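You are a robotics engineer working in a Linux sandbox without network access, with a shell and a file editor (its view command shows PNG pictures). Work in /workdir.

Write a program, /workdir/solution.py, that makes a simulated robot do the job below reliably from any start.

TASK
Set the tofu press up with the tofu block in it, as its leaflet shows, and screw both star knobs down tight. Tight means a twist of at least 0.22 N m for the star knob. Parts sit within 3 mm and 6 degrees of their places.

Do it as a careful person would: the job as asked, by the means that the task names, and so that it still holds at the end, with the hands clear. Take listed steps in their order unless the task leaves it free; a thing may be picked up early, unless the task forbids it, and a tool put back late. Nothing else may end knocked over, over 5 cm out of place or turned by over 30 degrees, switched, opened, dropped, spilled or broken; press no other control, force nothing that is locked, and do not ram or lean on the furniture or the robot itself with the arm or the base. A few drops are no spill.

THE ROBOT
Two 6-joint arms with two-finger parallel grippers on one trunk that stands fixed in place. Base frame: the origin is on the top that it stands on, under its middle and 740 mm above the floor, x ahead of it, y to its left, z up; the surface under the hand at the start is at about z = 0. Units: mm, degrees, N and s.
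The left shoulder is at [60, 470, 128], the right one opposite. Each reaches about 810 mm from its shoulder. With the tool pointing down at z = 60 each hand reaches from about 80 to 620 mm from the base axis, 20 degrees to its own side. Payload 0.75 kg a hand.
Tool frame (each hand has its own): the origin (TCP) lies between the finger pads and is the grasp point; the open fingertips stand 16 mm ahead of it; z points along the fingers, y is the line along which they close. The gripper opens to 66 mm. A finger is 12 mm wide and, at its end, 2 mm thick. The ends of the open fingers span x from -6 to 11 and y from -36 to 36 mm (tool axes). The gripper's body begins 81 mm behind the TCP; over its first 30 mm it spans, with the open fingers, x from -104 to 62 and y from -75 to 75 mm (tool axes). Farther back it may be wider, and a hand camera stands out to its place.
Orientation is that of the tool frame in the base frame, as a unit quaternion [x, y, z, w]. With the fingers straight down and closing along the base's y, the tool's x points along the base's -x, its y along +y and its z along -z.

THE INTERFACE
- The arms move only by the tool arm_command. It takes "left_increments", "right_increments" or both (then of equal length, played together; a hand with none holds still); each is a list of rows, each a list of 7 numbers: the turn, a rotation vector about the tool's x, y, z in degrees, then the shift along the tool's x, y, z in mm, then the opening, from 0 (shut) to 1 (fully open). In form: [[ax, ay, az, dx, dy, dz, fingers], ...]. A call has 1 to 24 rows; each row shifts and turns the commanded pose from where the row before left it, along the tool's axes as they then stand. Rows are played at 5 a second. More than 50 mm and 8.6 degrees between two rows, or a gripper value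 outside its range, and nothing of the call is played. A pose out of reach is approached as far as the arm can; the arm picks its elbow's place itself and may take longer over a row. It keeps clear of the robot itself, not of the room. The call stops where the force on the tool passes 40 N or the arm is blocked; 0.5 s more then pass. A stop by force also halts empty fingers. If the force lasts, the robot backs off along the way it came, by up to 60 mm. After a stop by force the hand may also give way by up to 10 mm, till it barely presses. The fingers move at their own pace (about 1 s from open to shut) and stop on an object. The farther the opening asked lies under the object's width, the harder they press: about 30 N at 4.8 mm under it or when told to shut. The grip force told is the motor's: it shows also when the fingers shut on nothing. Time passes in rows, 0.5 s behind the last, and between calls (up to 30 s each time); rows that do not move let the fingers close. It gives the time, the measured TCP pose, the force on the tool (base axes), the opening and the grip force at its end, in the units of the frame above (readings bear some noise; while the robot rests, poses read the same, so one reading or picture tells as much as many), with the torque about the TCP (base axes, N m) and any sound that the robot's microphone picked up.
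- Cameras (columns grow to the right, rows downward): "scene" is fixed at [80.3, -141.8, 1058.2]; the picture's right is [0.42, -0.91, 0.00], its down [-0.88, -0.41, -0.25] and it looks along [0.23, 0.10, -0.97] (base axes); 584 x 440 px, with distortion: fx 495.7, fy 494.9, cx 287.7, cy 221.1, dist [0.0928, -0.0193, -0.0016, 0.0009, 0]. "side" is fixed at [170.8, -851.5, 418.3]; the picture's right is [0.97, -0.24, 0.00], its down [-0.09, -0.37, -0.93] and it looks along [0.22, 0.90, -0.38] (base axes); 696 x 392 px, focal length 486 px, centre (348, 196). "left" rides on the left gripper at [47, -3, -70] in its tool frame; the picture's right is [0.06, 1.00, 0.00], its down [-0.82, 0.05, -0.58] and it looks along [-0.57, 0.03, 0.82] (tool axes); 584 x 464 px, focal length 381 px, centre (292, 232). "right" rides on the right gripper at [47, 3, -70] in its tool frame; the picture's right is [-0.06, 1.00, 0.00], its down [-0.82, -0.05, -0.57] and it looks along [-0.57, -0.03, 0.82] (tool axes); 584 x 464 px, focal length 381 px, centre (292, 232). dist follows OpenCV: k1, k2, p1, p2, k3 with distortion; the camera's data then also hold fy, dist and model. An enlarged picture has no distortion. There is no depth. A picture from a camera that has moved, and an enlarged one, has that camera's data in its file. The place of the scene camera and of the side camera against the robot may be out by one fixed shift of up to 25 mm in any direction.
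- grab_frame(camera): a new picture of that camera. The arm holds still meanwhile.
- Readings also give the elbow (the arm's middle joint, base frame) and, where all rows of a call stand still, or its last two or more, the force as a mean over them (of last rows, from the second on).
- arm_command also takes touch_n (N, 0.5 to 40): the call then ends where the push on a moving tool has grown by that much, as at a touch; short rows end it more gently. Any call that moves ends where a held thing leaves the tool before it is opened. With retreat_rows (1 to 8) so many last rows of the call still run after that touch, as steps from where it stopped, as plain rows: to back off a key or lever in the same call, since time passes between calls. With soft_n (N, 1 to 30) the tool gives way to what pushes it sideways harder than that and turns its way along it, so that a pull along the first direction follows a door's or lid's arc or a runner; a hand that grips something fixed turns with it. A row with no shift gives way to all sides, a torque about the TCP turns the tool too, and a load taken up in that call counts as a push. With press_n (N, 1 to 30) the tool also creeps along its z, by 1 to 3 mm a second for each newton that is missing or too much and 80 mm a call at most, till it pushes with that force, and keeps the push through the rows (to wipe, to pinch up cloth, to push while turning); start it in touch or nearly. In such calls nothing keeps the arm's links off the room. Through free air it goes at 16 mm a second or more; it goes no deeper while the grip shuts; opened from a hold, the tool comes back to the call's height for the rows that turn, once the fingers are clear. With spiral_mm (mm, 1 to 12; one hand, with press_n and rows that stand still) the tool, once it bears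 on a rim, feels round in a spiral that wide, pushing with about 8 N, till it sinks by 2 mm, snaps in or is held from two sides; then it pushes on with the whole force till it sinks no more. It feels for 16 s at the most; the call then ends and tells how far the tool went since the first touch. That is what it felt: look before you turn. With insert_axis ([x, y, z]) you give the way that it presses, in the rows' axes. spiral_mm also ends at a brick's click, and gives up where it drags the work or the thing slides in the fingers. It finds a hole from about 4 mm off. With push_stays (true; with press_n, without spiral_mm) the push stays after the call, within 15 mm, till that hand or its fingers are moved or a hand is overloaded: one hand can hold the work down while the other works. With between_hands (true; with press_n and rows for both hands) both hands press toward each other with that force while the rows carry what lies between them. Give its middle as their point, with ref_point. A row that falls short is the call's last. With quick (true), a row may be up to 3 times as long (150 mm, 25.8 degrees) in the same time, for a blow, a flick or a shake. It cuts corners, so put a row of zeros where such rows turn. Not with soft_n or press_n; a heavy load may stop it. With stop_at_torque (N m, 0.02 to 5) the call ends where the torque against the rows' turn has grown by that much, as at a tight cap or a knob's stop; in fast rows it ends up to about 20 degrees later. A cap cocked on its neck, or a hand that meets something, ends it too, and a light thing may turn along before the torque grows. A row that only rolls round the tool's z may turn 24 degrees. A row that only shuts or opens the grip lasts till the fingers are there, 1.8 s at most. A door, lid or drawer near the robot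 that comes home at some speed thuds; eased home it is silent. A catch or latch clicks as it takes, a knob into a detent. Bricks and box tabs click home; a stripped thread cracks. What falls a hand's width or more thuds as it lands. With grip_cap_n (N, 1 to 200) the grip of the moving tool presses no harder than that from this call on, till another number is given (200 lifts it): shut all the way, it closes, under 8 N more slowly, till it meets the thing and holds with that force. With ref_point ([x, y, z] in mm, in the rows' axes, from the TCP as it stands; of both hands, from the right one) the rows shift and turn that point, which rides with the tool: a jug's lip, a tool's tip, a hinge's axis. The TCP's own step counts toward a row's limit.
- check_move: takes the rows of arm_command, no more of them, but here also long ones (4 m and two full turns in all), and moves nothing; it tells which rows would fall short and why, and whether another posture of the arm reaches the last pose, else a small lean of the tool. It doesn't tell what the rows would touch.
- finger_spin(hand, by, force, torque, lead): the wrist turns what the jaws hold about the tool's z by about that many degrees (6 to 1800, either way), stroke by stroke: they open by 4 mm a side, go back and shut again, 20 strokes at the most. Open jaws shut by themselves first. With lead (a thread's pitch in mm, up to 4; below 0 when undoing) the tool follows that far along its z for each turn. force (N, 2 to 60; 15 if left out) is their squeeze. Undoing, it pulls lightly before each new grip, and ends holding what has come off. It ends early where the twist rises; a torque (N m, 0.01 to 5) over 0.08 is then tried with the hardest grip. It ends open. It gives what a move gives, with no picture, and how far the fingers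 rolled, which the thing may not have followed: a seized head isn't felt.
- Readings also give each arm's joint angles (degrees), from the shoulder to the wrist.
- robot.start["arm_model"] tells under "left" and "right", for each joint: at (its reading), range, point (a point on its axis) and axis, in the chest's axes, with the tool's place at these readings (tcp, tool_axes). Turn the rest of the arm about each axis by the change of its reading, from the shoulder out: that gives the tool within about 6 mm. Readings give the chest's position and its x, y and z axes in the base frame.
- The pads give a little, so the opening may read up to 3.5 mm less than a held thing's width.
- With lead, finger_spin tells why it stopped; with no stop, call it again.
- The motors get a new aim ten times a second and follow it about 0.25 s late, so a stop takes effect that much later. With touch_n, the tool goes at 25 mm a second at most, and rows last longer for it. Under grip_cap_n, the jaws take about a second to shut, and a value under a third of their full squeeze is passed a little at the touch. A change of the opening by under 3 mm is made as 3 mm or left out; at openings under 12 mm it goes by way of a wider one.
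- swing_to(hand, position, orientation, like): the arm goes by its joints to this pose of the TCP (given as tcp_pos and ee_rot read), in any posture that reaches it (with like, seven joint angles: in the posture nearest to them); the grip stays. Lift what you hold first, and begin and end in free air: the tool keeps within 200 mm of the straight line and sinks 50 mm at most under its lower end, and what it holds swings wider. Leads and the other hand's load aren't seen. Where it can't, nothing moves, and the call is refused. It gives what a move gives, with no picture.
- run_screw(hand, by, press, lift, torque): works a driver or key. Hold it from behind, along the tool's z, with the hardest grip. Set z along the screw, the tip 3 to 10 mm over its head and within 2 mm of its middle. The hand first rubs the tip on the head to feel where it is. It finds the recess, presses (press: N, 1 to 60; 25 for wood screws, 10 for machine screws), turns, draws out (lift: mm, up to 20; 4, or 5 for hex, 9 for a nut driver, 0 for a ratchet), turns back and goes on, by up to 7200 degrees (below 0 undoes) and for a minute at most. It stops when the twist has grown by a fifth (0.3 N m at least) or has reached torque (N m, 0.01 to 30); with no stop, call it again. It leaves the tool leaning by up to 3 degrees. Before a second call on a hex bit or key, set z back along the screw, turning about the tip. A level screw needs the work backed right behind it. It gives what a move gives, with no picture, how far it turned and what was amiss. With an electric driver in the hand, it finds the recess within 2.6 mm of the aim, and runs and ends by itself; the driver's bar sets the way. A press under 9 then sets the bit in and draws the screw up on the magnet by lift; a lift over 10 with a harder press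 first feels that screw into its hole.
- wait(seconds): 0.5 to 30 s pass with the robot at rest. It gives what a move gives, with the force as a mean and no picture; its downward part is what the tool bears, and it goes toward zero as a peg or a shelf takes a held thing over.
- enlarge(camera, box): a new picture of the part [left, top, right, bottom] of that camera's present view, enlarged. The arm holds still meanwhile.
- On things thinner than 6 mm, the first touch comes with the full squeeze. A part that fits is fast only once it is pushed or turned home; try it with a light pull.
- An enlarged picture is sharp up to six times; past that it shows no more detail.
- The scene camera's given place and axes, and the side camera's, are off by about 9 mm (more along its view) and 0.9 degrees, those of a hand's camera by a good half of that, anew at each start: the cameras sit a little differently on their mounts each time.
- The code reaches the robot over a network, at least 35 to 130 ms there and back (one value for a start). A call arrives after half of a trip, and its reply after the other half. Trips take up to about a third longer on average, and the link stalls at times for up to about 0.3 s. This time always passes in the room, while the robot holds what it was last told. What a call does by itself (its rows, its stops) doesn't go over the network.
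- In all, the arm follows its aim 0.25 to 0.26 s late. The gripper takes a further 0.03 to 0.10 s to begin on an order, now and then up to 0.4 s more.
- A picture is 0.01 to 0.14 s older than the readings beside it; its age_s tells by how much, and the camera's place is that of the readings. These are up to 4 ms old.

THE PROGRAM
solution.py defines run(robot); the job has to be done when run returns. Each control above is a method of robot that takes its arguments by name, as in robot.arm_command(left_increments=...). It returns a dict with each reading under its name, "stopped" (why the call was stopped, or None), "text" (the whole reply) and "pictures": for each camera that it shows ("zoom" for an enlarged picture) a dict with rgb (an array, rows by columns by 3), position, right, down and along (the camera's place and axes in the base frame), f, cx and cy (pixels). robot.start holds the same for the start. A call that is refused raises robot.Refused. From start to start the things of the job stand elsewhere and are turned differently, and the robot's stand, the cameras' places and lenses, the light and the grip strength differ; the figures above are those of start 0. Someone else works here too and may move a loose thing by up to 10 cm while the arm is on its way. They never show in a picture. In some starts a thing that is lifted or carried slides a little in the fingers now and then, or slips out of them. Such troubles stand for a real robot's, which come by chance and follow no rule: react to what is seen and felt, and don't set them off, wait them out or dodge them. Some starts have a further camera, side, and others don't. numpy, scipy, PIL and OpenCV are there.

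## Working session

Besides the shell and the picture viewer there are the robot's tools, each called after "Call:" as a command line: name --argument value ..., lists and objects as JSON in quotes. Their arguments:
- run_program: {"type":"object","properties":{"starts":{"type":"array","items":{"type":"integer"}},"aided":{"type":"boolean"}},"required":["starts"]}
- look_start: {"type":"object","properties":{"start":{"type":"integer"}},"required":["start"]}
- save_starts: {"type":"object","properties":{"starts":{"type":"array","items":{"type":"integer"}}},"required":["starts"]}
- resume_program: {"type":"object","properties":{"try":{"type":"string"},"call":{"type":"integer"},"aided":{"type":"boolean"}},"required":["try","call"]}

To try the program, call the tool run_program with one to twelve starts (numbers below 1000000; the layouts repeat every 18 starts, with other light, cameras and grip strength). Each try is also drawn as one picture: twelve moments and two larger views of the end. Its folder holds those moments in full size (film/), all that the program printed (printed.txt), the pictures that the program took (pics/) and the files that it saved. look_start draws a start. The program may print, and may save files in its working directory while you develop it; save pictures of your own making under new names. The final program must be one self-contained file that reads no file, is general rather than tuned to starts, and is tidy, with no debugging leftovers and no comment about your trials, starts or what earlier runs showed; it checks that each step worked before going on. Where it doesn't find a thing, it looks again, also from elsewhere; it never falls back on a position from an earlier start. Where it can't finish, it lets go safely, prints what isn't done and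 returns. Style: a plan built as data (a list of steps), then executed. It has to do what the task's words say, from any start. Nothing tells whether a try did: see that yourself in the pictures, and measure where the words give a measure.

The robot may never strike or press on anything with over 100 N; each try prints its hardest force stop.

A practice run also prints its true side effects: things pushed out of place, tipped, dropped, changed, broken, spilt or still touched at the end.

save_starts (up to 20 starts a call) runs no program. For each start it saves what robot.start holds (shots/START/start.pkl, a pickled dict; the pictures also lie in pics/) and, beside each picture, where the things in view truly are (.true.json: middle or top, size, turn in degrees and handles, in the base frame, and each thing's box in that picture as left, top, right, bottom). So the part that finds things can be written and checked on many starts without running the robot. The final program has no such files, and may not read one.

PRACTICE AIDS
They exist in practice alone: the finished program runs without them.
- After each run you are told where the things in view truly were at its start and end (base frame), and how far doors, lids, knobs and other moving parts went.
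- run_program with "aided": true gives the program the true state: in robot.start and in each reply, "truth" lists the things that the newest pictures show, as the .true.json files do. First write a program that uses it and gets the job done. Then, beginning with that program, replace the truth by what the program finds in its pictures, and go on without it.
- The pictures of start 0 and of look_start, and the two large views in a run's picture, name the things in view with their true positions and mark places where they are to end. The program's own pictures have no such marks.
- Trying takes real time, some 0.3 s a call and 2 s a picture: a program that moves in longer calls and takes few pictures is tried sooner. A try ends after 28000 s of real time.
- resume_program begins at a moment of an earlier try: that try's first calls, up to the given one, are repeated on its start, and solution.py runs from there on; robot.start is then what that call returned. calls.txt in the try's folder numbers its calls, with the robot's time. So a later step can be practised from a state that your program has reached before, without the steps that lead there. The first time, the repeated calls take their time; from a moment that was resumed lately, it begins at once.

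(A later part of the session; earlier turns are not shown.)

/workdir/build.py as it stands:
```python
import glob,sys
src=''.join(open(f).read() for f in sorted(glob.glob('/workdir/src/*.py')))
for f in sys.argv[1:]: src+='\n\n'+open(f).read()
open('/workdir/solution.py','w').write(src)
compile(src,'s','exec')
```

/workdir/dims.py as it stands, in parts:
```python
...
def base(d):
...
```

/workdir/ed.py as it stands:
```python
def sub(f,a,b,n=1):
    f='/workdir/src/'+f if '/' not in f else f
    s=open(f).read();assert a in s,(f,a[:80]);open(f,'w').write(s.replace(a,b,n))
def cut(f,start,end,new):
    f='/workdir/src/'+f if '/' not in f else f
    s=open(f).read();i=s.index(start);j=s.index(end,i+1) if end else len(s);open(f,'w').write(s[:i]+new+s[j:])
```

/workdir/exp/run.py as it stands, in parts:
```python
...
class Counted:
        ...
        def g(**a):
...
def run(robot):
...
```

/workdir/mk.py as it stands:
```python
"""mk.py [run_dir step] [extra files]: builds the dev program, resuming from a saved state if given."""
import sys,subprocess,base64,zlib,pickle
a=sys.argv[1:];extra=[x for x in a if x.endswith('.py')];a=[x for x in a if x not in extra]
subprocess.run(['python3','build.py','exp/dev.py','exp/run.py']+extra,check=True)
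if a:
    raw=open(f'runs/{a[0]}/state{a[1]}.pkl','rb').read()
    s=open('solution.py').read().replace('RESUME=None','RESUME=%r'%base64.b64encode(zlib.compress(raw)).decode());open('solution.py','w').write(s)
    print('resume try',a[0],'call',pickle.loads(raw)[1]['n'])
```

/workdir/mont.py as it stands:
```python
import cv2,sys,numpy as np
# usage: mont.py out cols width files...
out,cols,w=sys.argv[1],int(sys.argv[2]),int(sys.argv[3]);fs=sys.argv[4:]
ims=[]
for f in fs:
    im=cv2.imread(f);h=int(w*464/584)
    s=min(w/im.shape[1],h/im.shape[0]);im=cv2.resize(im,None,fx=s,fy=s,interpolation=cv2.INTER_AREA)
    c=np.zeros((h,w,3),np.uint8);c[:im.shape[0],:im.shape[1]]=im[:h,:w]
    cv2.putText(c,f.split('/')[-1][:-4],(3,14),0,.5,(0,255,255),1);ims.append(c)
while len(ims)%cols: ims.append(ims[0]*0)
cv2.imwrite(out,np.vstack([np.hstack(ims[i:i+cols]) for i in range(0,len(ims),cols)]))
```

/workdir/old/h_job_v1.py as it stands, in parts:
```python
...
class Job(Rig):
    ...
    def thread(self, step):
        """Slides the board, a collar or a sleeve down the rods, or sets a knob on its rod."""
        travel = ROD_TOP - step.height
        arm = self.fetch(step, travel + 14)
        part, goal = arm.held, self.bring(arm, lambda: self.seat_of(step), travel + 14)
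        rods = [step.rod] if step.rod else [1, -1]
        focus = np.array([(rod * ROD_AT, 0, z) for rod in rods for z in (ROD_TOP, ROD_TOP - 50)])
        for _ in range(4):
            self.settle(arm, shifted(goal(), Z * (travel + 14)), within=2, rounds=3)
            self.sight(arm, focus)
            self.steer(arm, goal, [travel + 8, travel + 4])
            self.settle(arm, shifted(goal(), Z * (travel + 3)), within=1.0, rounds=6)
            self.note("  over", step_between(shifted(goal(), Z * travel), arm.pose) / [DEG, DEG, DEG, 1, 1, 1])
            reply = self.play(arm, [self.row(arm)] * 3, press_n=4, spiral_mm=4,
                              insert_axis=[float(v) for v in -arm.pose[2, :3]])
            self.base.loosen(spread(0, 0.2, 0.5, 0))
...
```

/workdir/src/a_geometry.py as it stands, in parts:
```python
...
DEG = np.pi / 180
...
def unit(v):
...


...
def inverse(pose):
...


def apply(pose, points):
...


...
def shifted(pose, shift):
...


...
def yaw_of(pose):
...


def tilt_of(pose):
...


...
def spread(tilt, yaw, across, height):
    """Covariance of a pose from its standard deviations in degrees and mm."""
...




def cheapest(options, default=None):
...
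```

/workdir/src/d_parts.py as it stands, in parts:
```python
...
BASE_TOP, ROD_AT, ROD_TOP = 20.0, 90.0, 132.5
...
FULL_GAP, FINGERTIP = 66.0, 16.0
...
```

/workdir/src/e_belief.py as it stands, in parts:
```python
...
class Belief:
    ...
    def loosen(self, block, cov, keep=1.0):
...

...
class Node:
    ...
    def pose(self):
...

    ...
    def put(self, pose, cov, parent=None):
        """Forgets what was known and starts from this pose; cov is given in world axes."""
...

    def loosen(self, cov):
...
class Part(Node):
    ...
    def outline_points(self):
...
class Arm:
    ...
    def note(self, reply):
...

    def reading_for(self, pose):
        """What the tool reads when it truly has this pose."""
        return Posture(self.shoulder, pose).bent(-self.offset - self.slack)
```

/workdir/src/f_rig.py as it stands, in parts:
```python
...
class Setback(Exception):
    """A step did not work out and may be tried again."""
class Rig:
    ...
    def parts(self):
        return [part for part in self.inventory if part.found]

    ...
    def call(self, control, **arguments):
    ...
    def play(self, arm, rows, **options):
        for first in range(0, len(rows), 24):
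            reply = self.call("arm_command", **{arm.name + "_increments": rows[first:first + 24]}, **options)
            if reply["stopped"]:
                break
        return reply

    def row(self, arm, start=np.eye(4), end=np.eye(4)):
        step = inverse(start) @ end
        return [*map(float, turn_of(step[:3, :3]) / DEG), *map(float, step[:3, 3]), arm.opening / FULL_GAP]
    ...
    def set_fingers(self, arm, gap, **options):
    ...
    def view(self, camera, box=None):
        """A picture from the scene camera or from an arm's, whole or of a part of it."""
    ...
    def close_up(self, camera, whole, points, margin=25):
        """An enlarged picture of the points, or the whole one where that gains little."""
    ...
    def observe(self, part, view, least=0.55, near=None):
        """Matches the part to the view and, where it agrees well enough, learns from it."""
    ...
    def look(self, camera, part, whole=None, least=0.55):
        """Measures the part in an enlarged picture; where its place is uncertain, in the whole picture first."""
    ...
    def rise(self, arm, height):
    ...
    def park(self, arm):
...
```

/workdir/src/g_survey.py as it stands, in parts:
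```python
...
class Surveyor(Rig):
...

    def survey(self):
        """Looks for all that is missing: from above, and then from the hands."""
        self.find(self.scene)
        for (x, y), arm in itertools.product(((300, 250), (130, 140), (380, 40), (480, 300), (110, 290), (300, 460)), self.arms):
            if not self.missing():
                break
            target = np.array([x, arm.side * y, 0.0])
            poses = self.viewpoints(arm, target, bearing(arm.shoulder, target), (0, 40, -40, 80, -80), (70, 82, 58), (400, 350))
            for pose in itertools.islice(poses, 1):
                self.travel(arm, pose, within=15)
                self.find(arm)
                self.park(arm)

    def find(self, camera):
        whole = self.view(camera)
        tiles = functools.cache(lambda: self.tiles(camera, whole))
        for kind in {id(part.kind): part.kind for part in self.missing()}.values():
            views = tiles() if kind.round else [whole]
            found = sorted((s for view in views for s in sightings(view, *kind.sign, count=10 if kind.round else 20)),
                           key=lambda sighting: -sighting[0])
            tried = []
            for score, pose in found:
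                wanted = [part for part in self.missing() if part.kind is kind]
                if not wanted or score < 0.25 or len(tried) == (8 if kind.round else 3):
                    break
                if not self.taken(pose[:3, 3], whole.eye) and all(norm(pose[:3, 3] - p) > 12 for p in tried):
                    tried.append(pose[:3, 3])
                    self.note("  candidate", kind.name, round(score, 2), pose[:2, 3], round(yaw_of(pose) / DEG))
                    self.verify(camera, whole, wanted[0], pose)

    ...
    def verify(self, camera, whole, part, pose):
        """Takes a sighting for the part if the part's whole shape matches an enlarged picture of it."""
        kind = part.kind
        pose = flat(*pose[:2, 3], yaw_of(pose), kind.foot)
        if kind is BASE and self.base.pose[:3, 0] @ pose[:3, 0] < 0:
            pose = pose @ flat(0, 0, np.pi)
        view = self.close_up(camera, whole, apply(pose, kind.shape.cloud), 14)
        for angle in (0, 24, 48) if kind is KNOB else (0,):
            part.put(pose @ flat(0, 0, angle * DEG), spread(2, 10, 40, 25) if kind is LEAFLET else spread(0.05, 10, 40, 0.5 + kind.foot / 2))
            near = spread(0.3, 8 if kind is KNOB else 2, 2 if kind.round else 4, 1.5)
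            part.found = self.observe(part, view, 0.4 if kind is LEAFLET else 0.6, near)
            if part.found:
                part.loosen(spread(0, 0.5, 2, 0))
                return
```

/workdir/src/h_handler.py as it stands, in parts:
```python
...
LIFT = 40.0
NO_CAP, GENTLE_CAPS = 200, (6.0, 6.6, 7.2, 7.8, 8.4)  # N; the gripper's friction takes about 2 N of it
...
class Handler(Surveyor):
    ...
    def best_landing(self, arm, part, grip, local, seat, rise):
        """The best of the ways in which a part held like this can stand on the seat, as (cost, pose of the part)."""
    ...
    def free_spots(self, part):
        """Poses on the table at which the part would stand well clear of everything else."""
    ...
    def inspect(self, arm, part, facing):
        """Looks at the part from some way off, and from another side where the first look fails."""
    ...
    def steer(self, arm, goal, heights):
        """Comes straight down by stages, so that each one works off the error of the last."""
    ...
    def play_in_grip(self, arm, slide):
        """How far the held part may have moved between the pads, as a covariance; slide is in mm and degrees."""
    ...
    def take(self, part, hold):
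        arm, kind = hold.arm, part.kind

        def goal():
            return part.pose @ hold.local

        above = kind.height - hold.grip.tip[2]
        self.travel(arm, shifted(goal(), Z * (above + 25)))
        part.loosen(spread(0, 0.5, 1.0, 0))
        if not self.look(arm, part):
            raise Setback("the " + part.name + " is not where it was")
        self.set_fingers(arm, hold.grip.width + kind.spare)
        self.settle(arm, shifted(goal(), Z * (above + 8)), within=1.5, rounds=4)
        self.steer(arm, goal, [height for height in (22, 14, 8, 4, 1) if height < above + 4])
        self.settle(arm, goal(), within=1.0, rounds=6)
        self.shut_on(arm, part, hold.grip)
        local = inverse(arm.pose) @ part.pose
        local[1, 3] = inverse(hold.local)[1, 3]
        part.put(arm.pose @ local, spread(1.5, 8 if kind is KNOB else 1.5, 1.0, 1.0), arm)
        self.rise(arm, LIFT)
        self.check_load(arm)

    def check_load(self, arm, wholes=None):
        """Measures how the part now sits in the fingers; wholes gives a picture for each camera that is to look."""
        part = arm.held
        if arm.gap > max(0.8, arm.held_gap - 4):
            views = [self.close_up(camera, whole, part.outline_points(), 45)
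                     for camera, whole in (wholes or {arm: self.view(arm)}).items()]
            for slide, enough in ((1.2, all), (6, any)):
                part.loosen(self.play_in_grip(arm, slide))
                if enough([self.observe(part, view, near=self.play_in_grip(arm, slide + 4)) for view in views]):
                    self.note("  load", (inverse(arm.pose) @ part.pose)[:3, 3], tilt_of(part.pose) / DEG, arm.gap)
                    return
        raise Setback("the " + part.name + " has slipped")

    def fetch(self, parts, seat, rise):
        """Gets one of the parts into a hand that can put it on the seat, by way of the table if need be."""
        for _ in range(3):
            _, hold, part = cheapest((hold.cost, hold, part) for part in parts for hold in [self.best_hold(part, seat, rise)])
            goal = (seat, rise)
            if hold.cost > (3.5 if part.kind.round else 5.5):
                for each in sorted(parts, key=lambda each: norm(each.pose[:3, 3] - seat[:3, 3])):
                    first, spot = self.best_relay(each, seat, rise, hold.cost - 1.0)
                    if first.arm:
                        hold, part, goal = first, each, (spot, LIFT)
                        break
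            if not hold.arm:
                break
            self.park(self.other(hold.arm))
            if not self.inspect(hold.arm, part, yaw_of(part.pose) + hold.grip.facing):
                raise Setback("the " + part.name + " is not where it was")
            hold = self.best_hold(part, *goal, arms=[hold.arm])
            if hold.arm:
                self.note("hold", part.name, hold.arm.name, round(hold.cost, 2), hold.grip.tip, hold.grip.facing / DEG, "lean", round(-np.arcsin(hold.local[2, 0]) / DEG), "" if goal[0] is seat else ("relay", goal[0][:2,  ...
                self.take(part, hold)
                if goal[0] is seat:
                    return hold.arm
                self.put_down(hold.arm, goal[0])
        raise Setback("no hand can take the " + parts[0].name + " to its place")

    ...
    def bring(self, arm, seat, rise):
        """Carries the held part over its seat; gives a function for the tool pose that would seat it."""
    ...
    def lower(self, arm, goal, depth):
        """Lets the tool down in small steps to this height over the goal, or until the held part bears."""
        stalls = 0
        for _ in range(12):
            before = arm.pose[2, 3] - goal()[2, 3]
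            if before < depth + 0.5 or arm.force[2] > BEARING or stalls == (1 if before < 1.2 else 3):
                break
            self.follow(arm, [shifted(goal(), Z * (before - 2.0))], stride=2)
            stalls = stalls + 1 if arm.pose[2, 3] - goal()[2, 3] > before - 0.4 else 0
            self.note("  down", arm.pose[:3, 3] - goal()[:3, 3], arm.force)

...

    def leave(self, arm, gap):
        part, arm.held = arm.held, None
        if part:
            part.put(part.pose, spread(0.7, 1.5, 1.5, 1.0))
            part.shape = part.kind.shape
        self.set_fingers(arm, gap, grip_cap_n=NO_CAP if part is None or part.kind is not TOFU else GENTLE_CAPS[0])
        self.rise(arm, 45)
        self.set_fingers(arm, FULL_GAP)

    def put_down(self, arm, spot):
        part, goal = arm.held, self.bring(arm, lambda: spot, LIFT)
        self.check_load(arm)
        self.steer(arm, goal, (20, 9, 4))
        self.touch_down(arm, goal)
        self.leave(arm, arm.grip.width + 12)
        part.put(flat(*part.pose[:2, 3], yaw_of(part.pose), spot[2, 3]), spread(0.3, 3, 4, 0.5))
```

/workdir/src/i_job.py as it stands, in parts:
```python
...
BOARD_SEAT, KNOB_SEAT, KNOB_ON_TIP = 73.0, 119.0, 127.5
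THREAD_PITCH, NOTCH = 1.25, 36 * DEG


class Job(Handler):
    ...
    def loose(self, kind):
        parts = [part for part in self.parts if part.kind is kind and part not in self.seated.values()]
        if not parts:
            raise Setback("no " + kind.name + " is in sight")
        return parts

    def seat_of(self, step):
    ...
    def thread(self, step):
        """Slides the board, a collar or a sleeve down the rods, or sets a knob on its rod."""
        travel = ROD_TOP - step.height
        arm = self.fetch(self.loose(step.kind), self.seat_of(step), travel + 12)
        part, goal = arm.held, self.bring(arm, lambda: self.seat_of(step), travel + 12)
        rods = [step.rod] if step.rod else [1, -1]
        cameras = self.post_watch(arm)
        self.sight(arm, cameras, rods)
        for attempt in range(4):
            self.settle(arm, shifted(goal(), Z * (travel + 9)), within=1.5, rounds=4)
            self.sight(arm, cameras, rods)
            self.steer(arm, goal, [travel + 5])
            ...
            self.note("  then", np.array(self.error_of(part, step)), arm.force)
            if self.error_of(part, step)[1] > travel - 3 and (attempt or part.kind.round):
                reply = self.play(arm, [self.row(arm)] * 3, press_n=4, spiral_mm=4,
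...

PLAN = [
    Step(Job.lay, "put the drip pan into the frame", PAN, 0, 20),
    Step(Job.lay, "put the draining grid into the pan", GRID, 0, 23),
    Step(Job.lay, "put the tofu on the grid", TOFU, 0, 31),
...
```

```bash
cd /workdir && tail -n 12 runs/024_start11/calls.txt | tr '\n' ';'; ls runs/024_start11/film; grep -n "^fit" runs/024_start11/fits.txt | sed -n '10,22p;34,45p' | cut -c1-170| sed 's/  */ /g'
```

```text
278 301.4 s arm_command;279 302.1 s arm_command;280 302.9 s arm_command;281 303.6 s arm_command;282 305.0 s arm_command;283 306.8 s arm_command;284 306.8 s grab_frame;285 306.9 s enlarge;286 309.7 s arm_command;287 315.1 s arm_command;288 318.1 s arm_command;289 318.1 s grab_frame;00_204s.png
01_216s.png
02_232s.png
03_232s.png
04_246s.png
05_260s.png
06_274s.png
07_289s.png
08_305s.png
09_305s.png
10_318s.png
11_318s.png
16:fit010 left pressing board ok sh 0.96 n 241 sur 1.2 rot [ 0.03 -0.02 0.08] pos [ 0.44 -0.66 0.33] TRUE-est [-3. 3. -0.] tilt 0
17:fit011 right pressing board ok sh 0.91 n 104 sur 2.5 rot [-0.1 0.04 -0.04] pos [-0.17 0.6 -0.42] TRUE-est [-2. 2. 0.] tilt 0
27:fit012 left base ok sh 0.77 n 86 sur 0.3 rot [-0.03 0.01 -0.05] pos [-0.11 -0.23 0.11] TRUE-est [-2. 2. -0.] tilt 0
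28:fit013 left base ok sh 0.80 n 171 sur 0.3 rot [-0.01 0.03 0.07] pos [0.02 0.34 0.17] TRUE-est [-3. 1. -0.] tilt 0
29:fit014 left pressing board ok sh 0.97 n 246 sur 0.5 rot [0.09 0.15 0.11] pos [ 0.18 -0.08 -0.16] TRUE-est [-3. 3. -0.] tilt 0
30:fit015 right pressing board ok sh 0.91 n 102 sur 1.2 rot [-0.19 -0.07 -0.03] pos [-0. 0.26 -0.05] TRUE-est [-3. 3. -0.] tilt 0
33:fit016 left base ok sh 0.75 n 110 sur 0.1 rot [ 0. 0.01 -0.03] pos [-0.06 -0.01 -0. ] TRUE-est [-3. 2. -0.] tilt 0
34:fit017 left base ok sh 0.78 n 210 sur 0.4 rot [-0.01 0.03 0.07] pos [-0.02 0.21 0.22] TRUE-est [-3. 1. -0.] tilt 0
35:fit018 left pressing board ok sh 0.98 n 232 sur 0.9 rot [-0.25 0.1 0.12] pos [-0.17 -0.84 -0.87] TRUE-est [-3. 3. 0.] tilt 0
36:fit019 right pressing board ok sh 0.91 n 102 sur 1.7 rot [ 0.05 -0.1 -0.07] pos [0.01 0.62 0.54] TRUE-est [-3. 2. -1.] tilt 0
42:fit020 left base ok sh 0.79 n 71 sur 0.2 rot [ 0.03 0.01 -0.06] pos [-0.03 -0.13 0.02] TRUE-est [-3. 2. -0.] tilt 0
43:fit021 left base ok sh 0.75 n 139 sur 1.3 rot [ 0.1 -0.03 0.03] pos [ 0.07 -0.09 0.13] TRUE-est [-3. 2. -0.] tilt 0
44:fit022 left pressing board ok sh 0.97 n 231 sur 0.7 rot [ 0.1 -0.09 -0.06] pos [-0.15 -0.51 0.45] TRUE-est [-2. 2. -0.] tilt 1
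```

View /workdir/runs/024_start11/film.png

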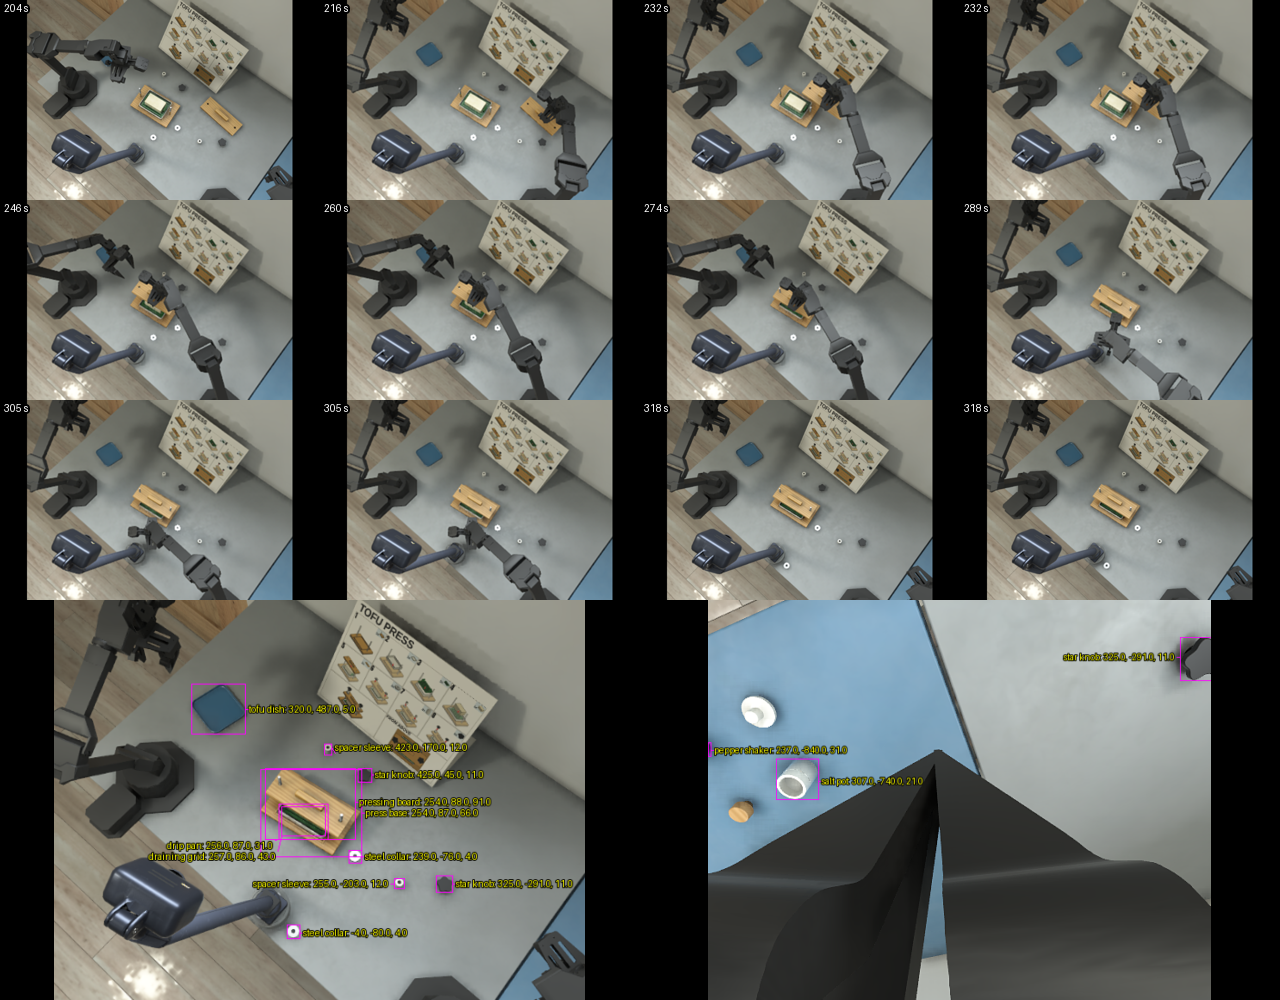

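```bash
cd /workdir && python3 mont.py tmp/a.jpg 2 700 runs/024_start11/fit0{13,14,21,22}.jpg
```

```text
(no output)
```

View /workdir/tmp/a.jpg

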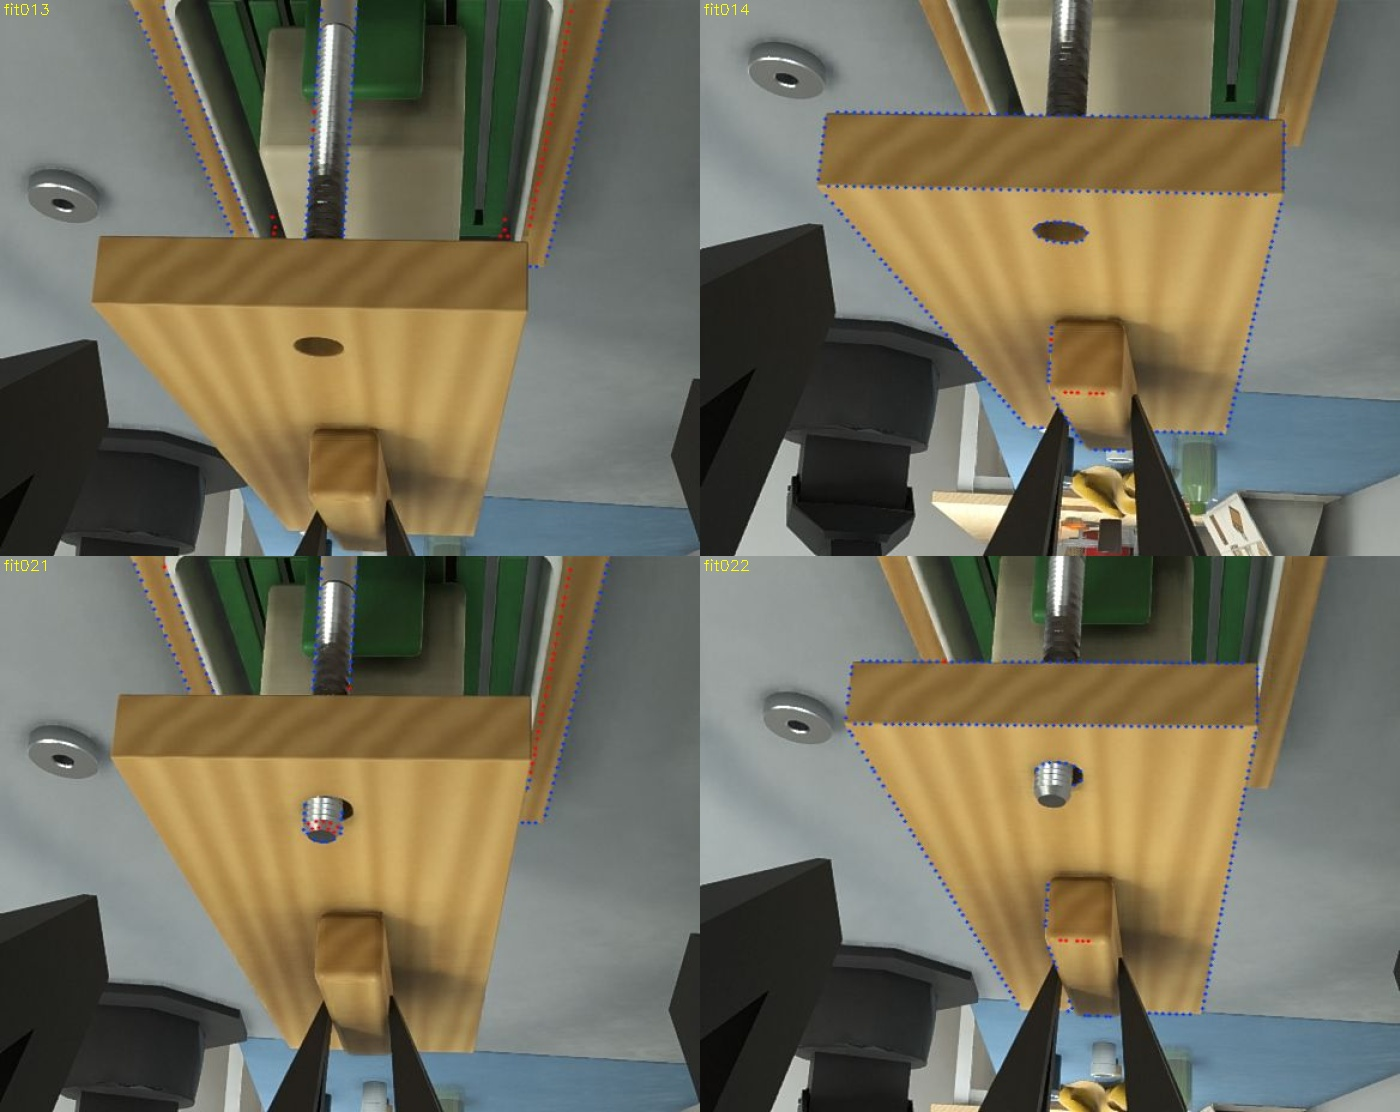

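```bash
cd /workdir && cat > exp/t_fric.py <<'EOF'
def t_fric(self,step):
    travel = ROD_TOP - step.height
    arm = self.fetch(self.loose(step.kind), self.seat_of(step), travel + 12)
    part, goal = arm.held, self.bring(arm, lambda: self.seat_of(step), travel + 55)
    out=[]
    for name,d,n in (('down',-2*Z,16),('up',2*Z,14),('down',-2*Z,14),('rad',unit(arm.pose[:3,3]*[1,1,0]-arm.shoulder*[1,1,0]),6),('rad-',-unit(arm.pose[:3,3]*[1,1,0]-arm.shoulder*[1,1,0]),6)):
        self.note(name);p0=arm.read[:3,3].copy();j0=None
        for k in range(n):
            r=self.play(arm,[self.row(arm,arm.read,shifted(arm.read,d))])
            j=np.array(r[arm.name+'_joint angles']);j0=j if j0 is None else j0
            self.note(k+1,(arm.read[:3,3]-p0).round(1),(j-j0)[[0,1,3,5]].round(1),arm.force)
    raise Setback('end')
PLAN=PLAN[:3]+[PLAN[3]._replace(action=t_fric)]
EOF
python3 mk.py 022_start11 3 exp/t_fric.py
```

```text
resume try 022_start11 call 181
```

Call:
resume_program --try "022_start11" --call 181 --aided true

```text
start 11: the program ran to its end; ended at 234 s after 22 calls; force stops 0; side effects: tp plate is still touched; picture: runs/025_start11/film.png
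truly, at the start (base frame, mm): press base middle [254.0, 87.0, 66.0], turned 98.0 degrees; drip pan middle [440.0, 309.0, 11.0], turned 91.0 degrees; draining grid middle [237.0, 286.0, 19.0], turned 180.0 degrees; tofu block middle [320.0, 487.0, 25.0], turned -102.0 degrees; pressing board middle [435.0, -205.0, 17.0], turned -94.0 degrees; steel collar middle [121.0, -14.0, 4.0], turned -79.0 degrees; spacer sleeve middle [423.0, 170.0, 12.0], turned -65.0 degrees; steel collar middle [239.0, -76.0, 4.0], turned 72.0 degrees; spacer sleeve middle [255.0, -203.0, 12.0], turned 39.0 degrees; star knob middle [325.0, -291.0, 11.0], turned 112.0 degrees; star knob middle [425.0, 45.0, 11.0], turned 177.0 degrees; tofu press leaflet middle [624.0, 93.0, 133.0], turned -92.0 degrees; tofu dish middle [320.0, 487.0, 5.0], turned -102.0 degrees
truly, at the end (base frame, mm): press base middle [254.0, 87.0, 66.0], turned 98.0 degrees; drip pan middle [256.0, 87.0, 31.0], turned 98.0 degrees; draining grid middle [257.0, 86.0, 43.0], turned 98.0 degrees; tofu block middle [255.0, 86.0, 53.0], turned 98.0 degrees; pressing board middle [225.0, -520.0, 281.0], turned 165.0 degrees; steel collar middle [121.0, -14.0, 4.0], turned -79.0 degrees; spacer sleeve middle [423.0, 170.0, 12.0], turned -65.0 degrees; steel collar middle [239.0, -76.0, 4.0], turned 72.0 degrees; spacer sleeve middle [255.0, -203.0, 12.0], turned 39.0 degrees; star knob middle [325.0, -291.0, 11.0], turned 112.0 degrees; star knob middle [425.0, 45.0, 11.0], turned 177.0 degrees; tofu dish middle [320.0, 487.0, 5.0], turned -102.0 degrees; salt pot middle [307.0, -740.0, 21.0], turned -90.0 degrees; juice glass middle [397.0, -740.0, 43.0], turned -90.0 degrees; pepper shaker middle [237.0, -840.0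, 31.0], turned -90.0 degrees
```

```bash
cd /workdir && ./lg 025_start11 400 | grep -v "^fit.* ok" | cut -c1-170 | head -70 | tail -n +4
```

```text
# grip pressing board 17.4 200 [ 6.25 0.04 33.54] [1.7 0. 4. ]
# load [ 6.27 -0.19 33.07] 1.4849159579082853 17.4
Traceback (most recent call last):
  File "solution.py", line 1784, in run
    g.note('==',i,step.words,'call',g.robot.n,'cpu',round(time.process_time()));step.action(g,step)
  File "solution.py", line 1795, in t_fric
    part, goal = arm.held, self.bring(arm, lambda: self.seat_of(step), travel + 55)
  File "solution.py", line 1467, in bring
    raise Setback("the " + part.name + " sits awkwardly in the fingers")
<run_path>.Setback: the pressing board sits awkwardly in the fingers
```

```bash
cd /workdir && sed -i 's/lambda: self.seat_of(step), travel + 55)/lambda: self.seat_of(step), travel + 12);self.rise(arm,35)/' exp/t_fric.py && python3 mk.py 022_start11 3 exp/t_fric.py
```

```text
resume try 022_start11 call 181
```

Call:
resume_program --try "022_start11" --call 181 --aided true

```text
start 11: the program ran to its end; ended at 290 s after 81 calls; force stops 0; side effects: tp plate is still touched; picture: runs/026_start11/film.png
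truly, at the start (base frame, mm): press base middle [254.0, 87.0, 66.0], turned 98.0 degrees; drip pan middle [440.0, 309.0, 11.0], turned 91.0 degrees; draining grid middle [237.0, 286.0, 19.0], turned 180.0 degrees; tofu block middle [320.0, 487.0, 25.0], turned -102.0 degrees; pressing board middle [435.0, -205.0, 17.0], turned -94.0 degrees; steel collar middle [121.0, -14.0, 4.0], turned -79.0 degrees; spacer sleeve middle [423.0, 170.0, 12.0], turned -65.0 degrees; steel collar middle [239.0, -76.0, 4.0], turned 72.0 degrees; spacer sleeve middle [255.0, -203.0, 12.0], turned 39.0 degrees; star knob middle [325.0, -291.0, 11.0], turned 112.0 degrees; star knob middle [425.0, 45.0, 11.0], turned 177.0 degrees; tofu press leaflet middle [624.0, 93.0, 133.0], turned -92.0 degrees; tofu dish middle [320.0, 487.0, 5.0], turned -102.0 degrees
truly, at the end (base frame, mm): press base middle [254.0, 87.0, 66.0], turned 98.0 degrees; drip pan middle [256.0, 87.0, 31.0], turned 98.0 degrees; draining grid middle [257.0, 86.0, 43.0], turned 98.0 degrees; tofu block middle [255.0, 86.0, 53.0], turned 98.0 degrees; pressing board middle [225.0, -523.0, 275.0], turned 164.0 degrees; steel collar middle [121.0, -14.0, 4.0], turned -79.0 degrees; spacer sleeve middle [423.0, 170.0, 12.0], turned -65.0 degrees; steel collar middle [239.0, -76.0, 4.0], turned 72.0 degrees; spacer sleeve middle [255.0, -203.0, 12.0], turned 39.0 degrees; star knob middle [325.0, -291.0, 11.0], turned 112.0 degrees; star knob middle [425.0, 45.0, 11.0], turned 177.0 degrees; tofu dish middle [320.0, 487.0, 5.0], turned -102.0 degrees; salt pot middle [307.0, -740.0, 21.0], turned -90.0 degrees; juice glass middle [397.0, -740.0, 43.0], turned -90.0 degrees; pepper shaker middle [237.0, -840.0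, 31.0], turned -90.0 degrees
```

```bash
cd /workdir && ./lg 026_start11 400 | grep -v "^fit.* ok" | cut -c1-170 | head -70 | tail -n +4
```

```text
# grip pressing board 17.4 200 [ 6.29 -1.02 33.54] [-1.9 -0.2 3.4]
# load [ 6.01 -0.17 33.07] 1.7134675735833766 17.4
# down
# 1 [0.1 0.3 0.3] [0. 0. 0. 0.] [4.3 8.8 0.7]
# 2 [ 0. -0.4 -3.9] [ 0. -0.3 1.2 -0.8] [ 4.4 10.2 1.5]
# 3 [ 0.2 0.4 -4.9] [ 0. -0.3 1.5 -1.2] [ 3.6 10.1 0.7]
# 4 [ 0.1 0.1 -8.1] [ 0. -0.4 2.3 -1.7] [ 4.7 10.7 0.5]
# 5 [ 0. -0.1 -10.3] [ 0. -0.7 3.2 -2.3] [ 5. 11.5 1.2]
# 6 [ 0.3 0. -12.6] [ 0. -0.7 3.6 -2.8] [ 5.5 10.4 -0.1]
# 7 [ 0.7 0.6 -14.1] [ 0. -0.7 4. -3.2] [ 3.7 10.5 1.7]
# 8 [ 0.5 0.2 -15.8] [ 0. -0.9 4.7 -3.7] [4.3 9.5 1. ]
# 9 [ 0.7 0.5 -15.7] [ 0. -1. 4.8 -3.8] [3.2 9.4 0.8]
# 10 [ 0.7 -0.2 -19.4] [ 0. -1.2 5.9 -4.6] [5. 9.3 0.9]
# 11 [ 0.9 0. -19.1] [ 0. -1.4 6.2 -4.9] [4.4 9.2 2.1]
# 12 [ 1. 0.2 -19.5] [ 0. -1.5 6.5 -5.2] [3. 7.9 2. ]
# 13 [ 0.9 0.6 -20.8] [ 0. -1.7 7. -5.8] [ 2.9 10.1 2.8]
# 14 [ 0.7 0.5 -21. ] [ 0. -2. 7.6 -6.3] [ 4.1 10.3 2.7]
# 15 [ 0.6 0.5 -21. ] [ 0. -2.1 8. -6.6] [3.9 7.6 4.5]
# 16 [ 0.6 0.4 -21. ] [ 0. -2.4 8.5 -7.1] [4. 7.7 5. ]
# up
# 1 [0. 0. 0.] [0. 0. 0. 0.] [ 0.6 2.3 -0.9]
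# 2 [-0.4 -0.6 0.3] [ 0. 0. -0.1 0.2] [-1.7 -2.1 -1.4]
# 3 [-0.9 -2. 2. ] [ 0. 0. -0.5 1. ] [-2.2 -3.8 -4.6]
# 4 [-1. -1.9 5. ] [ 0. 0. -1.1 1.5] [-2.5 -4.4 -4.1]
# 5 [-1.1 -2.3 6.8] [ 0. 0. -1.3 1.8] [-1.6 -4.5 -4.5]
# 6 [-1.4 -2.3 9.7] [ 0. 0. -2. 2.3] [-2.1 -4.7 -4.3]
# 7 [-0.9 -2. 14.7] [ 0. 0. -2.9 2.9] [-3.4 -5.9 -4.3]
# 8 [-1.3 -2.3 17.4] [ 0. 0. -3.4 3.3] [-3. -5.9 -4.6]
# 9 [-1.3 -2.5 19.1] [ 0. 0. -3.7 3.7] [-2.6 -6.1 -4.9]
# 10 [-1.4 -2.3 22.4] [ 0. 0. -4.4 4.1] [-3.5 -8.1 -3.8]
# 11 [-1.5 -2.7 26.1] [ 0. 0. -5.1 4.8] [-3.7 -8.5 -5.4]
# 12 [-1.6 -2.9 27.7] [ 0. 0. -5.4 5.1] [-4.1 -8. -4.7]
# 13 [-1.2 -2.4 30.7] [ 0. 0.3 -6.4 5.7] [-3.3 -7.9 -4.2]
# 14 [-1.3 -2.7 32.6] [ 0. 0.5 -7.1 6.2] [-3.4 -8.8 -3.9]
# down
# 1 [0.3 0.8 0.4] [0. 0. 0. 0.] [-0.2 0.5 0.5]
# 2 [ 0.7 1.5 -1.8] [ 0. 0.1 0.4 -0.5] [ 1.5 2.6 -0.5]
# 3 [ 0.6 1.3 -7.6] [ 0. 0.1 1.4 -1.1] [ 2.6 4.1 -0.3]
# 4 [ 0.5 1.4 -11.7] [ 0. 0. 2.2 -1.7] [1.9 4.2 2.2]
# 5 [ 0.8 1.6 -14.1] [ 0. 0. 2.7 -2.1] [2.6 5.9 0.1]
# 6 [ 1.2 1.7 -16.8] [ 0. 0. 3.2 -2.5] [2.5 5.6 0. ]
# 7 [ 1.1 1.5 -20.2] [ 0. 0. 3.8 -3. ] [2.3 6.3 0.3]
# 8 [ 1. 1.9 -23.3] [ 0. 0. 4.4 -3.5] [2.8 6.8 0.7]
# 9 [ 1.3 2. -25.6] [ 0. 0. 5. -3.9] [ 2.7 7.4 -0.1]
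# 10 [ 1.4 1.8 -29.1] [ 0. 0. 5.6 -4.4] [ 3.2 6.4 -0.3]
# 11 [ 1.3 1.8 -30.9] [ 0. 0. 6. -4.7] [3.6 7.6 0. ]
# 12 [ 1.7 2.5 -32.1] [-0.1 -0.2 6.5 -5.3] [3.2 6.7 2.7]
# 13 [ 1.9 2.9 -32.5] [-0.1 -0.2 6.7 -5.7] [3.6 8.4 4.6]
# 14 [ 1.8 2.9 -32.5] [ 0. -0.5 7.3 -6.2] [3.3 8.6 4.8]
# rad
# 1 [ 0. -0.1 0. ] [0. 0. 0. 0.] [1.2 2.9 0. ]
# 2 [-0.3 -0.6 0.2] [0. 0. 0. 0.2] [-2.6 -5.7 -3.2]
# 3 [-0.2 0. 3.8] [ 0. 0. -0.7 0.6] [-1.9 -4.8 -2.8]
# 4 [0.4 1. 4.1] [ 0. 0.2 -1.3 0.8] [-2.8 -7.1 -4.1]
# 5 [0.6 1.8 4.8] [ 0. 0.6 -2.1 1.2] [-2.8 -7.1 -4.1]
# 6 [1. 2.6 4.7] [ 0. 0.9 -2.6 1.4] [-3.3 -7.5 -4. ]
# rad-
# 1 [0.1 0.1 0. ] [0. 0. 0. 0.] [-1.5 -1.2 -1.5]
# 2 [-0.2 -0.1 -1.8] [ 0. 0. 0.3 -0.1] [0.9 4.4 0.3]
# 3 [-0.3 -0.4 -4.7] [ 0. 0. 0.8 -0.5] [2.8 5.6 1.8]
# 4 [-0.3 -0.4 -4.8] [ 0. -0.2 1.2 -0.8] [3.9 9.1 5.1]
# 5 [-0.6 -0.9 -4.8] [ 0. -0.6 1.9 -1.3] [ 4.6 10.1 4.2]
# 6 [-0.7 -1.5 -4.5] [ 0. -0.9 2.3 -1.5] [5. 9. 4.3]
Traceback (most recent call last):
  File "solution.py", line 1784, in run
    g.note('==',i,step.words,'call',g.robot.n,'cpu',round(time.process_time()));step.action(g,step)
  File "solution.py", line 1803, in t_fric
```

```bash
cd /workdir && python3 - <<'EOF'
from ed import *
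sub('i_job.py',"> travel - 3 and (attempt or part.kind.round):","> travel - 3:")
sub('i_job.py',"        for attempt in range(4):","        for _ in range(4):")
# losing a part
sub('f_rig.py','''            reply = self.call("arm_command", **{arm.name + "_increments": rows[first:first + 24]}, **options)
''','''            reply = self.call("arm_command", **{arm.name + "_increments": rows[first:first + 24]}, **options)
            if arm.held and (arm.gap < max(0.8, arm.held_gap - 4) or "left the tool" in (reply["stopped"] or "")):
                self.note("  LOST", arm.held.name, arm.pose[:3, 3], arm.gap, reply["stopped"], reply.get("sound"))
                part = arm.release()
                part.found = False
                raise Setback("the " + part.name + " slipped out of the fingers")
''')
sub('e_belief.py','''    def reading_for(self, pose):''','''    def release(self):
        """Ends the hold, and gives the part that was held."""
        part, self.held = self.held, None
        part.put(part.pose, spread(0.7, 1.5, 1.5, 1.0))
        part.shape = part.kind.shape
        return part

    def reading_for(self, pose):''')
cut('h_handler.py','    def leave(','    def put_down(','''    def leave(self, arm, gap):
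        """Opens the fingers a little, draws the hand up, and then opens them fully."""
        if arm.held:
            arm.release()
        self.set_fingers(arm, gap)
        self.rise(arm, 45)
        self.set_fingers(arm, FULL_GAP, grip_cap_n=NO_CAP)

''')
cut('h_handler.py','    def check_load(','    def fetch(','''    def check_load(self, arm, wholes=None):
        """Measures how the part now sits in the fingers; wholes gives a picture for each camera that is to look."""
        part = arm.held
        views = [self.close_up(camera, whole, part.outline_points(), 45)
                 for camera, whole in (wholes or {arm: self.view(arm)}).items()]
        for slide, enough in ((1.2, all), (6, any)):
            part.loosen(self.play_in_grip(arm, slide))
            if enough([self.observe(part, view, near=self.play_in_grip(arm, slide + 4)) for view in views]):
                self.note("  load", (inverse(arm.pose) @ part.pose)[:3, 3], round(tilt_of(part.pose) / DEG, 1), arm.gap)
                return
        raise Setback("the " + part.name + " has shifted in the fingers")

''')
sub('h_handler.py','''        self.rise(arm, LIFT)
        self.check_load(arm)
''','''        self.rise(arm, LIFT)
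        self.clear_press(arm)
        self.check_load(arm)

    def clear_press(self, arm):
        """Draws the hand straight up until it and its load are over the rods, where they are at the press."""
        for _ in range(12):
            points = arm.held.outline_points() if arm.held else apply(arm.pose, [(0, 0, FINGERTIP)])
            local = apply(inverse(self.base.pose), points)
            inside = np.all(np.abs(local[:, :2]) < (112, 70), axis=1)
            if not inside.any() or local[:, 2].min() > ROD_TOP + 8:
                break
            self.rise(arm, 15)
''')
sub('h_handler.py','''            if not self.inspect(hold.arm, part, yaw_of(part.pose) + hold.grip.facing):
                raise Setback("the " + part.name + " is not where it was")''','''            if not self.inspect(hold.arm, part, yaw_of(part.pose) + hold.grip.facing):
                part.found = False
                raise Setback("the " + part.name + " is not where it was")''')
open('src/h_handler.py','a').write('''
    def unload(self, arm):
        """Sets whatever the hand holds down on a free spot, by feel."""
        part = arm.held
        _, spot = cheapest((self.best_landing(arm, part, arm.grip, inverse(part.local), spot, LIFT)[0], spot)
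                           for spot in itertools.islice(Handler.free_spots(self, part), 40))
        goal = self.bring(arm, lambda: spot, LIFT)
        self.steer(arm, goal, [22])
        self.lower(arm, goal, -2)
        self.leave(arm, arm.grip.width + 12)
        part.loosen(spread(1, 5, 6, 3))
''')
sub('h_handler.py','        for _ in range(12):\n            before = arm.pose[2, 3] - goal()[2, 3]','        for _ in range(18):\n            before = arm.pose[2, 3] - goal()[2, 3]')
sub('g_survey.py','''    def find(self, camera):''','''    def review(self, parts):
        """Looks from above whether these parts still lie where they did, and finds those that do not."""
        whole = self.view(self.scene)
        for part in parts:
            part.loosen(spread(0, 0.5, 1.5, 0))
        unseen = {part: part.pose for part in parts if not self.look(self.scene, part, whole, least=0.5)}
        for part in unseen:
            part.found = False
        self.find(self.scene)
        for part, pose in unseen.items():
            if not part.found:
                part.put(pose, spread(0.5, 3, 5, 1))
                part.found = True
        self.survey(from_above=False)

    def find(self, camera):''')
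sub('g_survey.py','''    def survey(self):
        """Looks for all that is missing: from above, and then from the hands."""
        self.find(self.scene)
''','''    def survey(self, from_above=True):
        """Looks for all that is missing: from above, and then from the hands."""
        if from_above:
            self.find(self.scene)
''')
sub('i_job.py','''        if not parts:
            raise Setback("no " + kind.name + " is in sight")
        return parts
''','''        if not parts:
            raise Setback("no " + kind.name + " is in sight")
        return [part for part in parts if part.parent is self.base] or parts
''')
sub('i_job.py','''

PLAN = [''','''
    # ---- carrying the plan out

    def clear_hands(self):
        for arm in sorted(self.arms, key=lambda arm: arm.held is not None):
            if not arm.held and arm.pose[2, 3] < 200:
                self.rise(arm, 40)
            self.clear_press(arm)
            if arm.held:
                self.unload(arm)
            self.set_fingers(arm, FULL_GAP, grip_cap_n=NO_CAP)
            self.park(arm)

    def recover(self):
        """Frees the hands, takes them out of sight and looks afresh at all that is not yet in the press."""
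        self.clear_hands()
        self.review([part for part in self.parts if part is not self.leaflet and part.parent is not self.base])

    def carry_out(self, step):
        for attempt in range(ATTEMPTS):
            try:
                if attempt:
                    self.recover()
                step.action(self, step)
                return True
            except Setback as setback:
                self.note("Setback:", setback)
        return False


PLAN = [''')
sub('i_job.py','THREAD_PITCH, NOTCH = 1.25, 36 * DEG\n','THREAD_PITCH, NOTCH = 1.25, 36 * DEG\nATTEMPTS = 5\n')
sub('/workdir/exp/run.py','''step.action(g,step)
''','''
            if not g.carry_out(step): g.note('GAVE UP');break
''')
sub('/workdir/exp/run.py',"round(time.process_time()));\n","round(time.process_time()))\n")
EOF
sed -n 30,45p exp/run.py; python3 mk.py 024_start11 4
```

```text
    if RESUME: first,d=pickle.loads(zlib.decompress(base64.b64decode(RESUME)));g=restore(robot,d)
    else: g=Job(Counted(robot))
    try:
        if not RESUME: g.wake()
        g.note('PARTS',[(p.name.split()[-1],p.pose[:2,3].round().tolist()) for p in g.parts])
        for i,step in list(enumerate(PLAN))[first:]:
            pickle.dump((i,snapshot(g)),open(f'state{i}.pkl','wb'))
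            g.note('==',i,step.words,'call',g.robot.n,'cpu',round(time.process_time()))
            if not g.carry_out(step): g.note('GAVE UP');break
    except Exception: traceback.print_exc(file=sys.stdout,limit=-3)
    try:
        for a in g.arms: g.park(a)
    except Exception: pass
    robot.grab_frame(camera='scene');print(' '*2500)
resume try 024_start11 call 264
```

```bash
cd /workdir && python3 - <<'EOF'
from ed import *
sub('f_rig.py',"return [part for part in self.inventory if part.found]","return [part for part in self.inventory if part.found and (self.base.found or part.parent is not self.base)]")
sub('g_survey.py',"            part.found = self.observe(part, view,","            part.found = True\n            part.found = self.observe(part, view,")
EOF
python3 mk.py 024_start11 4
```

```text
resume try 024_start11 call 264
```

Call:
resume_program --try "024_start11" --call 264 --aided true

```text
start 11: the program ran to its end; ended at 1332 s after 821 calls; force stops 0; side effects: none; picture: runs/027_start11/film.png
truly, at the start (base frame, mm): press base middle [254.0, 87.0, 66.0], turned 98.0 degrees; drip pan middle [440.0, 309.0, 11.0], turned 91.0 degrees; draining grid middle [237.0, 286.0, 19.0], turned 180.0 degrees; tofu block middle [320.0, 487.0, 25.0], turned -102.0 degrees; pressing board middle [435.0, -205.0, 17.0], turned -94.0 degrees; steel collar middle [121.0, -14.0, 4.0], turned -79.0 degrees; spacer sleeve middle [423.0, 170.0, 12.0], turned -65.0 degrees; steel collar middle [239.0, -76.0, 4.0], turned 72.0 degrees; spacer sleeve middle [255.0, -203.0, 12.0], turned 39.0 degrees; star knob middle [325.0, -291.0, 11.0], turned 112.0 degrees; star knob middle [425.0, 45.0, 11.0], turned 177.0 degrees;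 tofu press leaflet middle [624.0, 93.0, 133.0], turned -92.0 degrees; tofu dish middle [320.0, 487.0, 5.0], turned -102.0 degrees
truly, at the end (base frame, mm): press base middle [250.0, 85.0, 66.0], turned 95.0 degrees; drip pan middle [252.0, 85.0, 31.0], turned 95.0 degrees; draining grid middle [253.0, 85.0, 43.0], turned 96.0 degrees; tofu block middle [252.0, 85.0, 51.0], turned 96.0 degrees; pressing board middle [251.0, 85.0, 87.0], turned -84.0 degrees; steel collar middle [259.0, -6.0, 88.0], turned -165.0 degrees; spacer sleeve middle [258.0, -4.0, 104.0], turned -105.0 degrees; steel collar middle [242.0, 174.0, 88.0], turned -12.0 degrees; spacer sleeve middle [242.0, 174.0, 104.0], turned 52.0 degrees; star knob middle [258.0, -5.0, 127.0], turned 140.0 degrees; star knob middle [242.0, 174.0, 130.0], turned 149.0 degrees; tofu dish middle [320.0, 487.0, 5.0], turned -102.0 degrees; salt pot middle [307.0, -740.0, 21.0], turned -90.0 degrees; juice glass middle [397.0, -740.0, 43.0], turned -90.0 degrees
```

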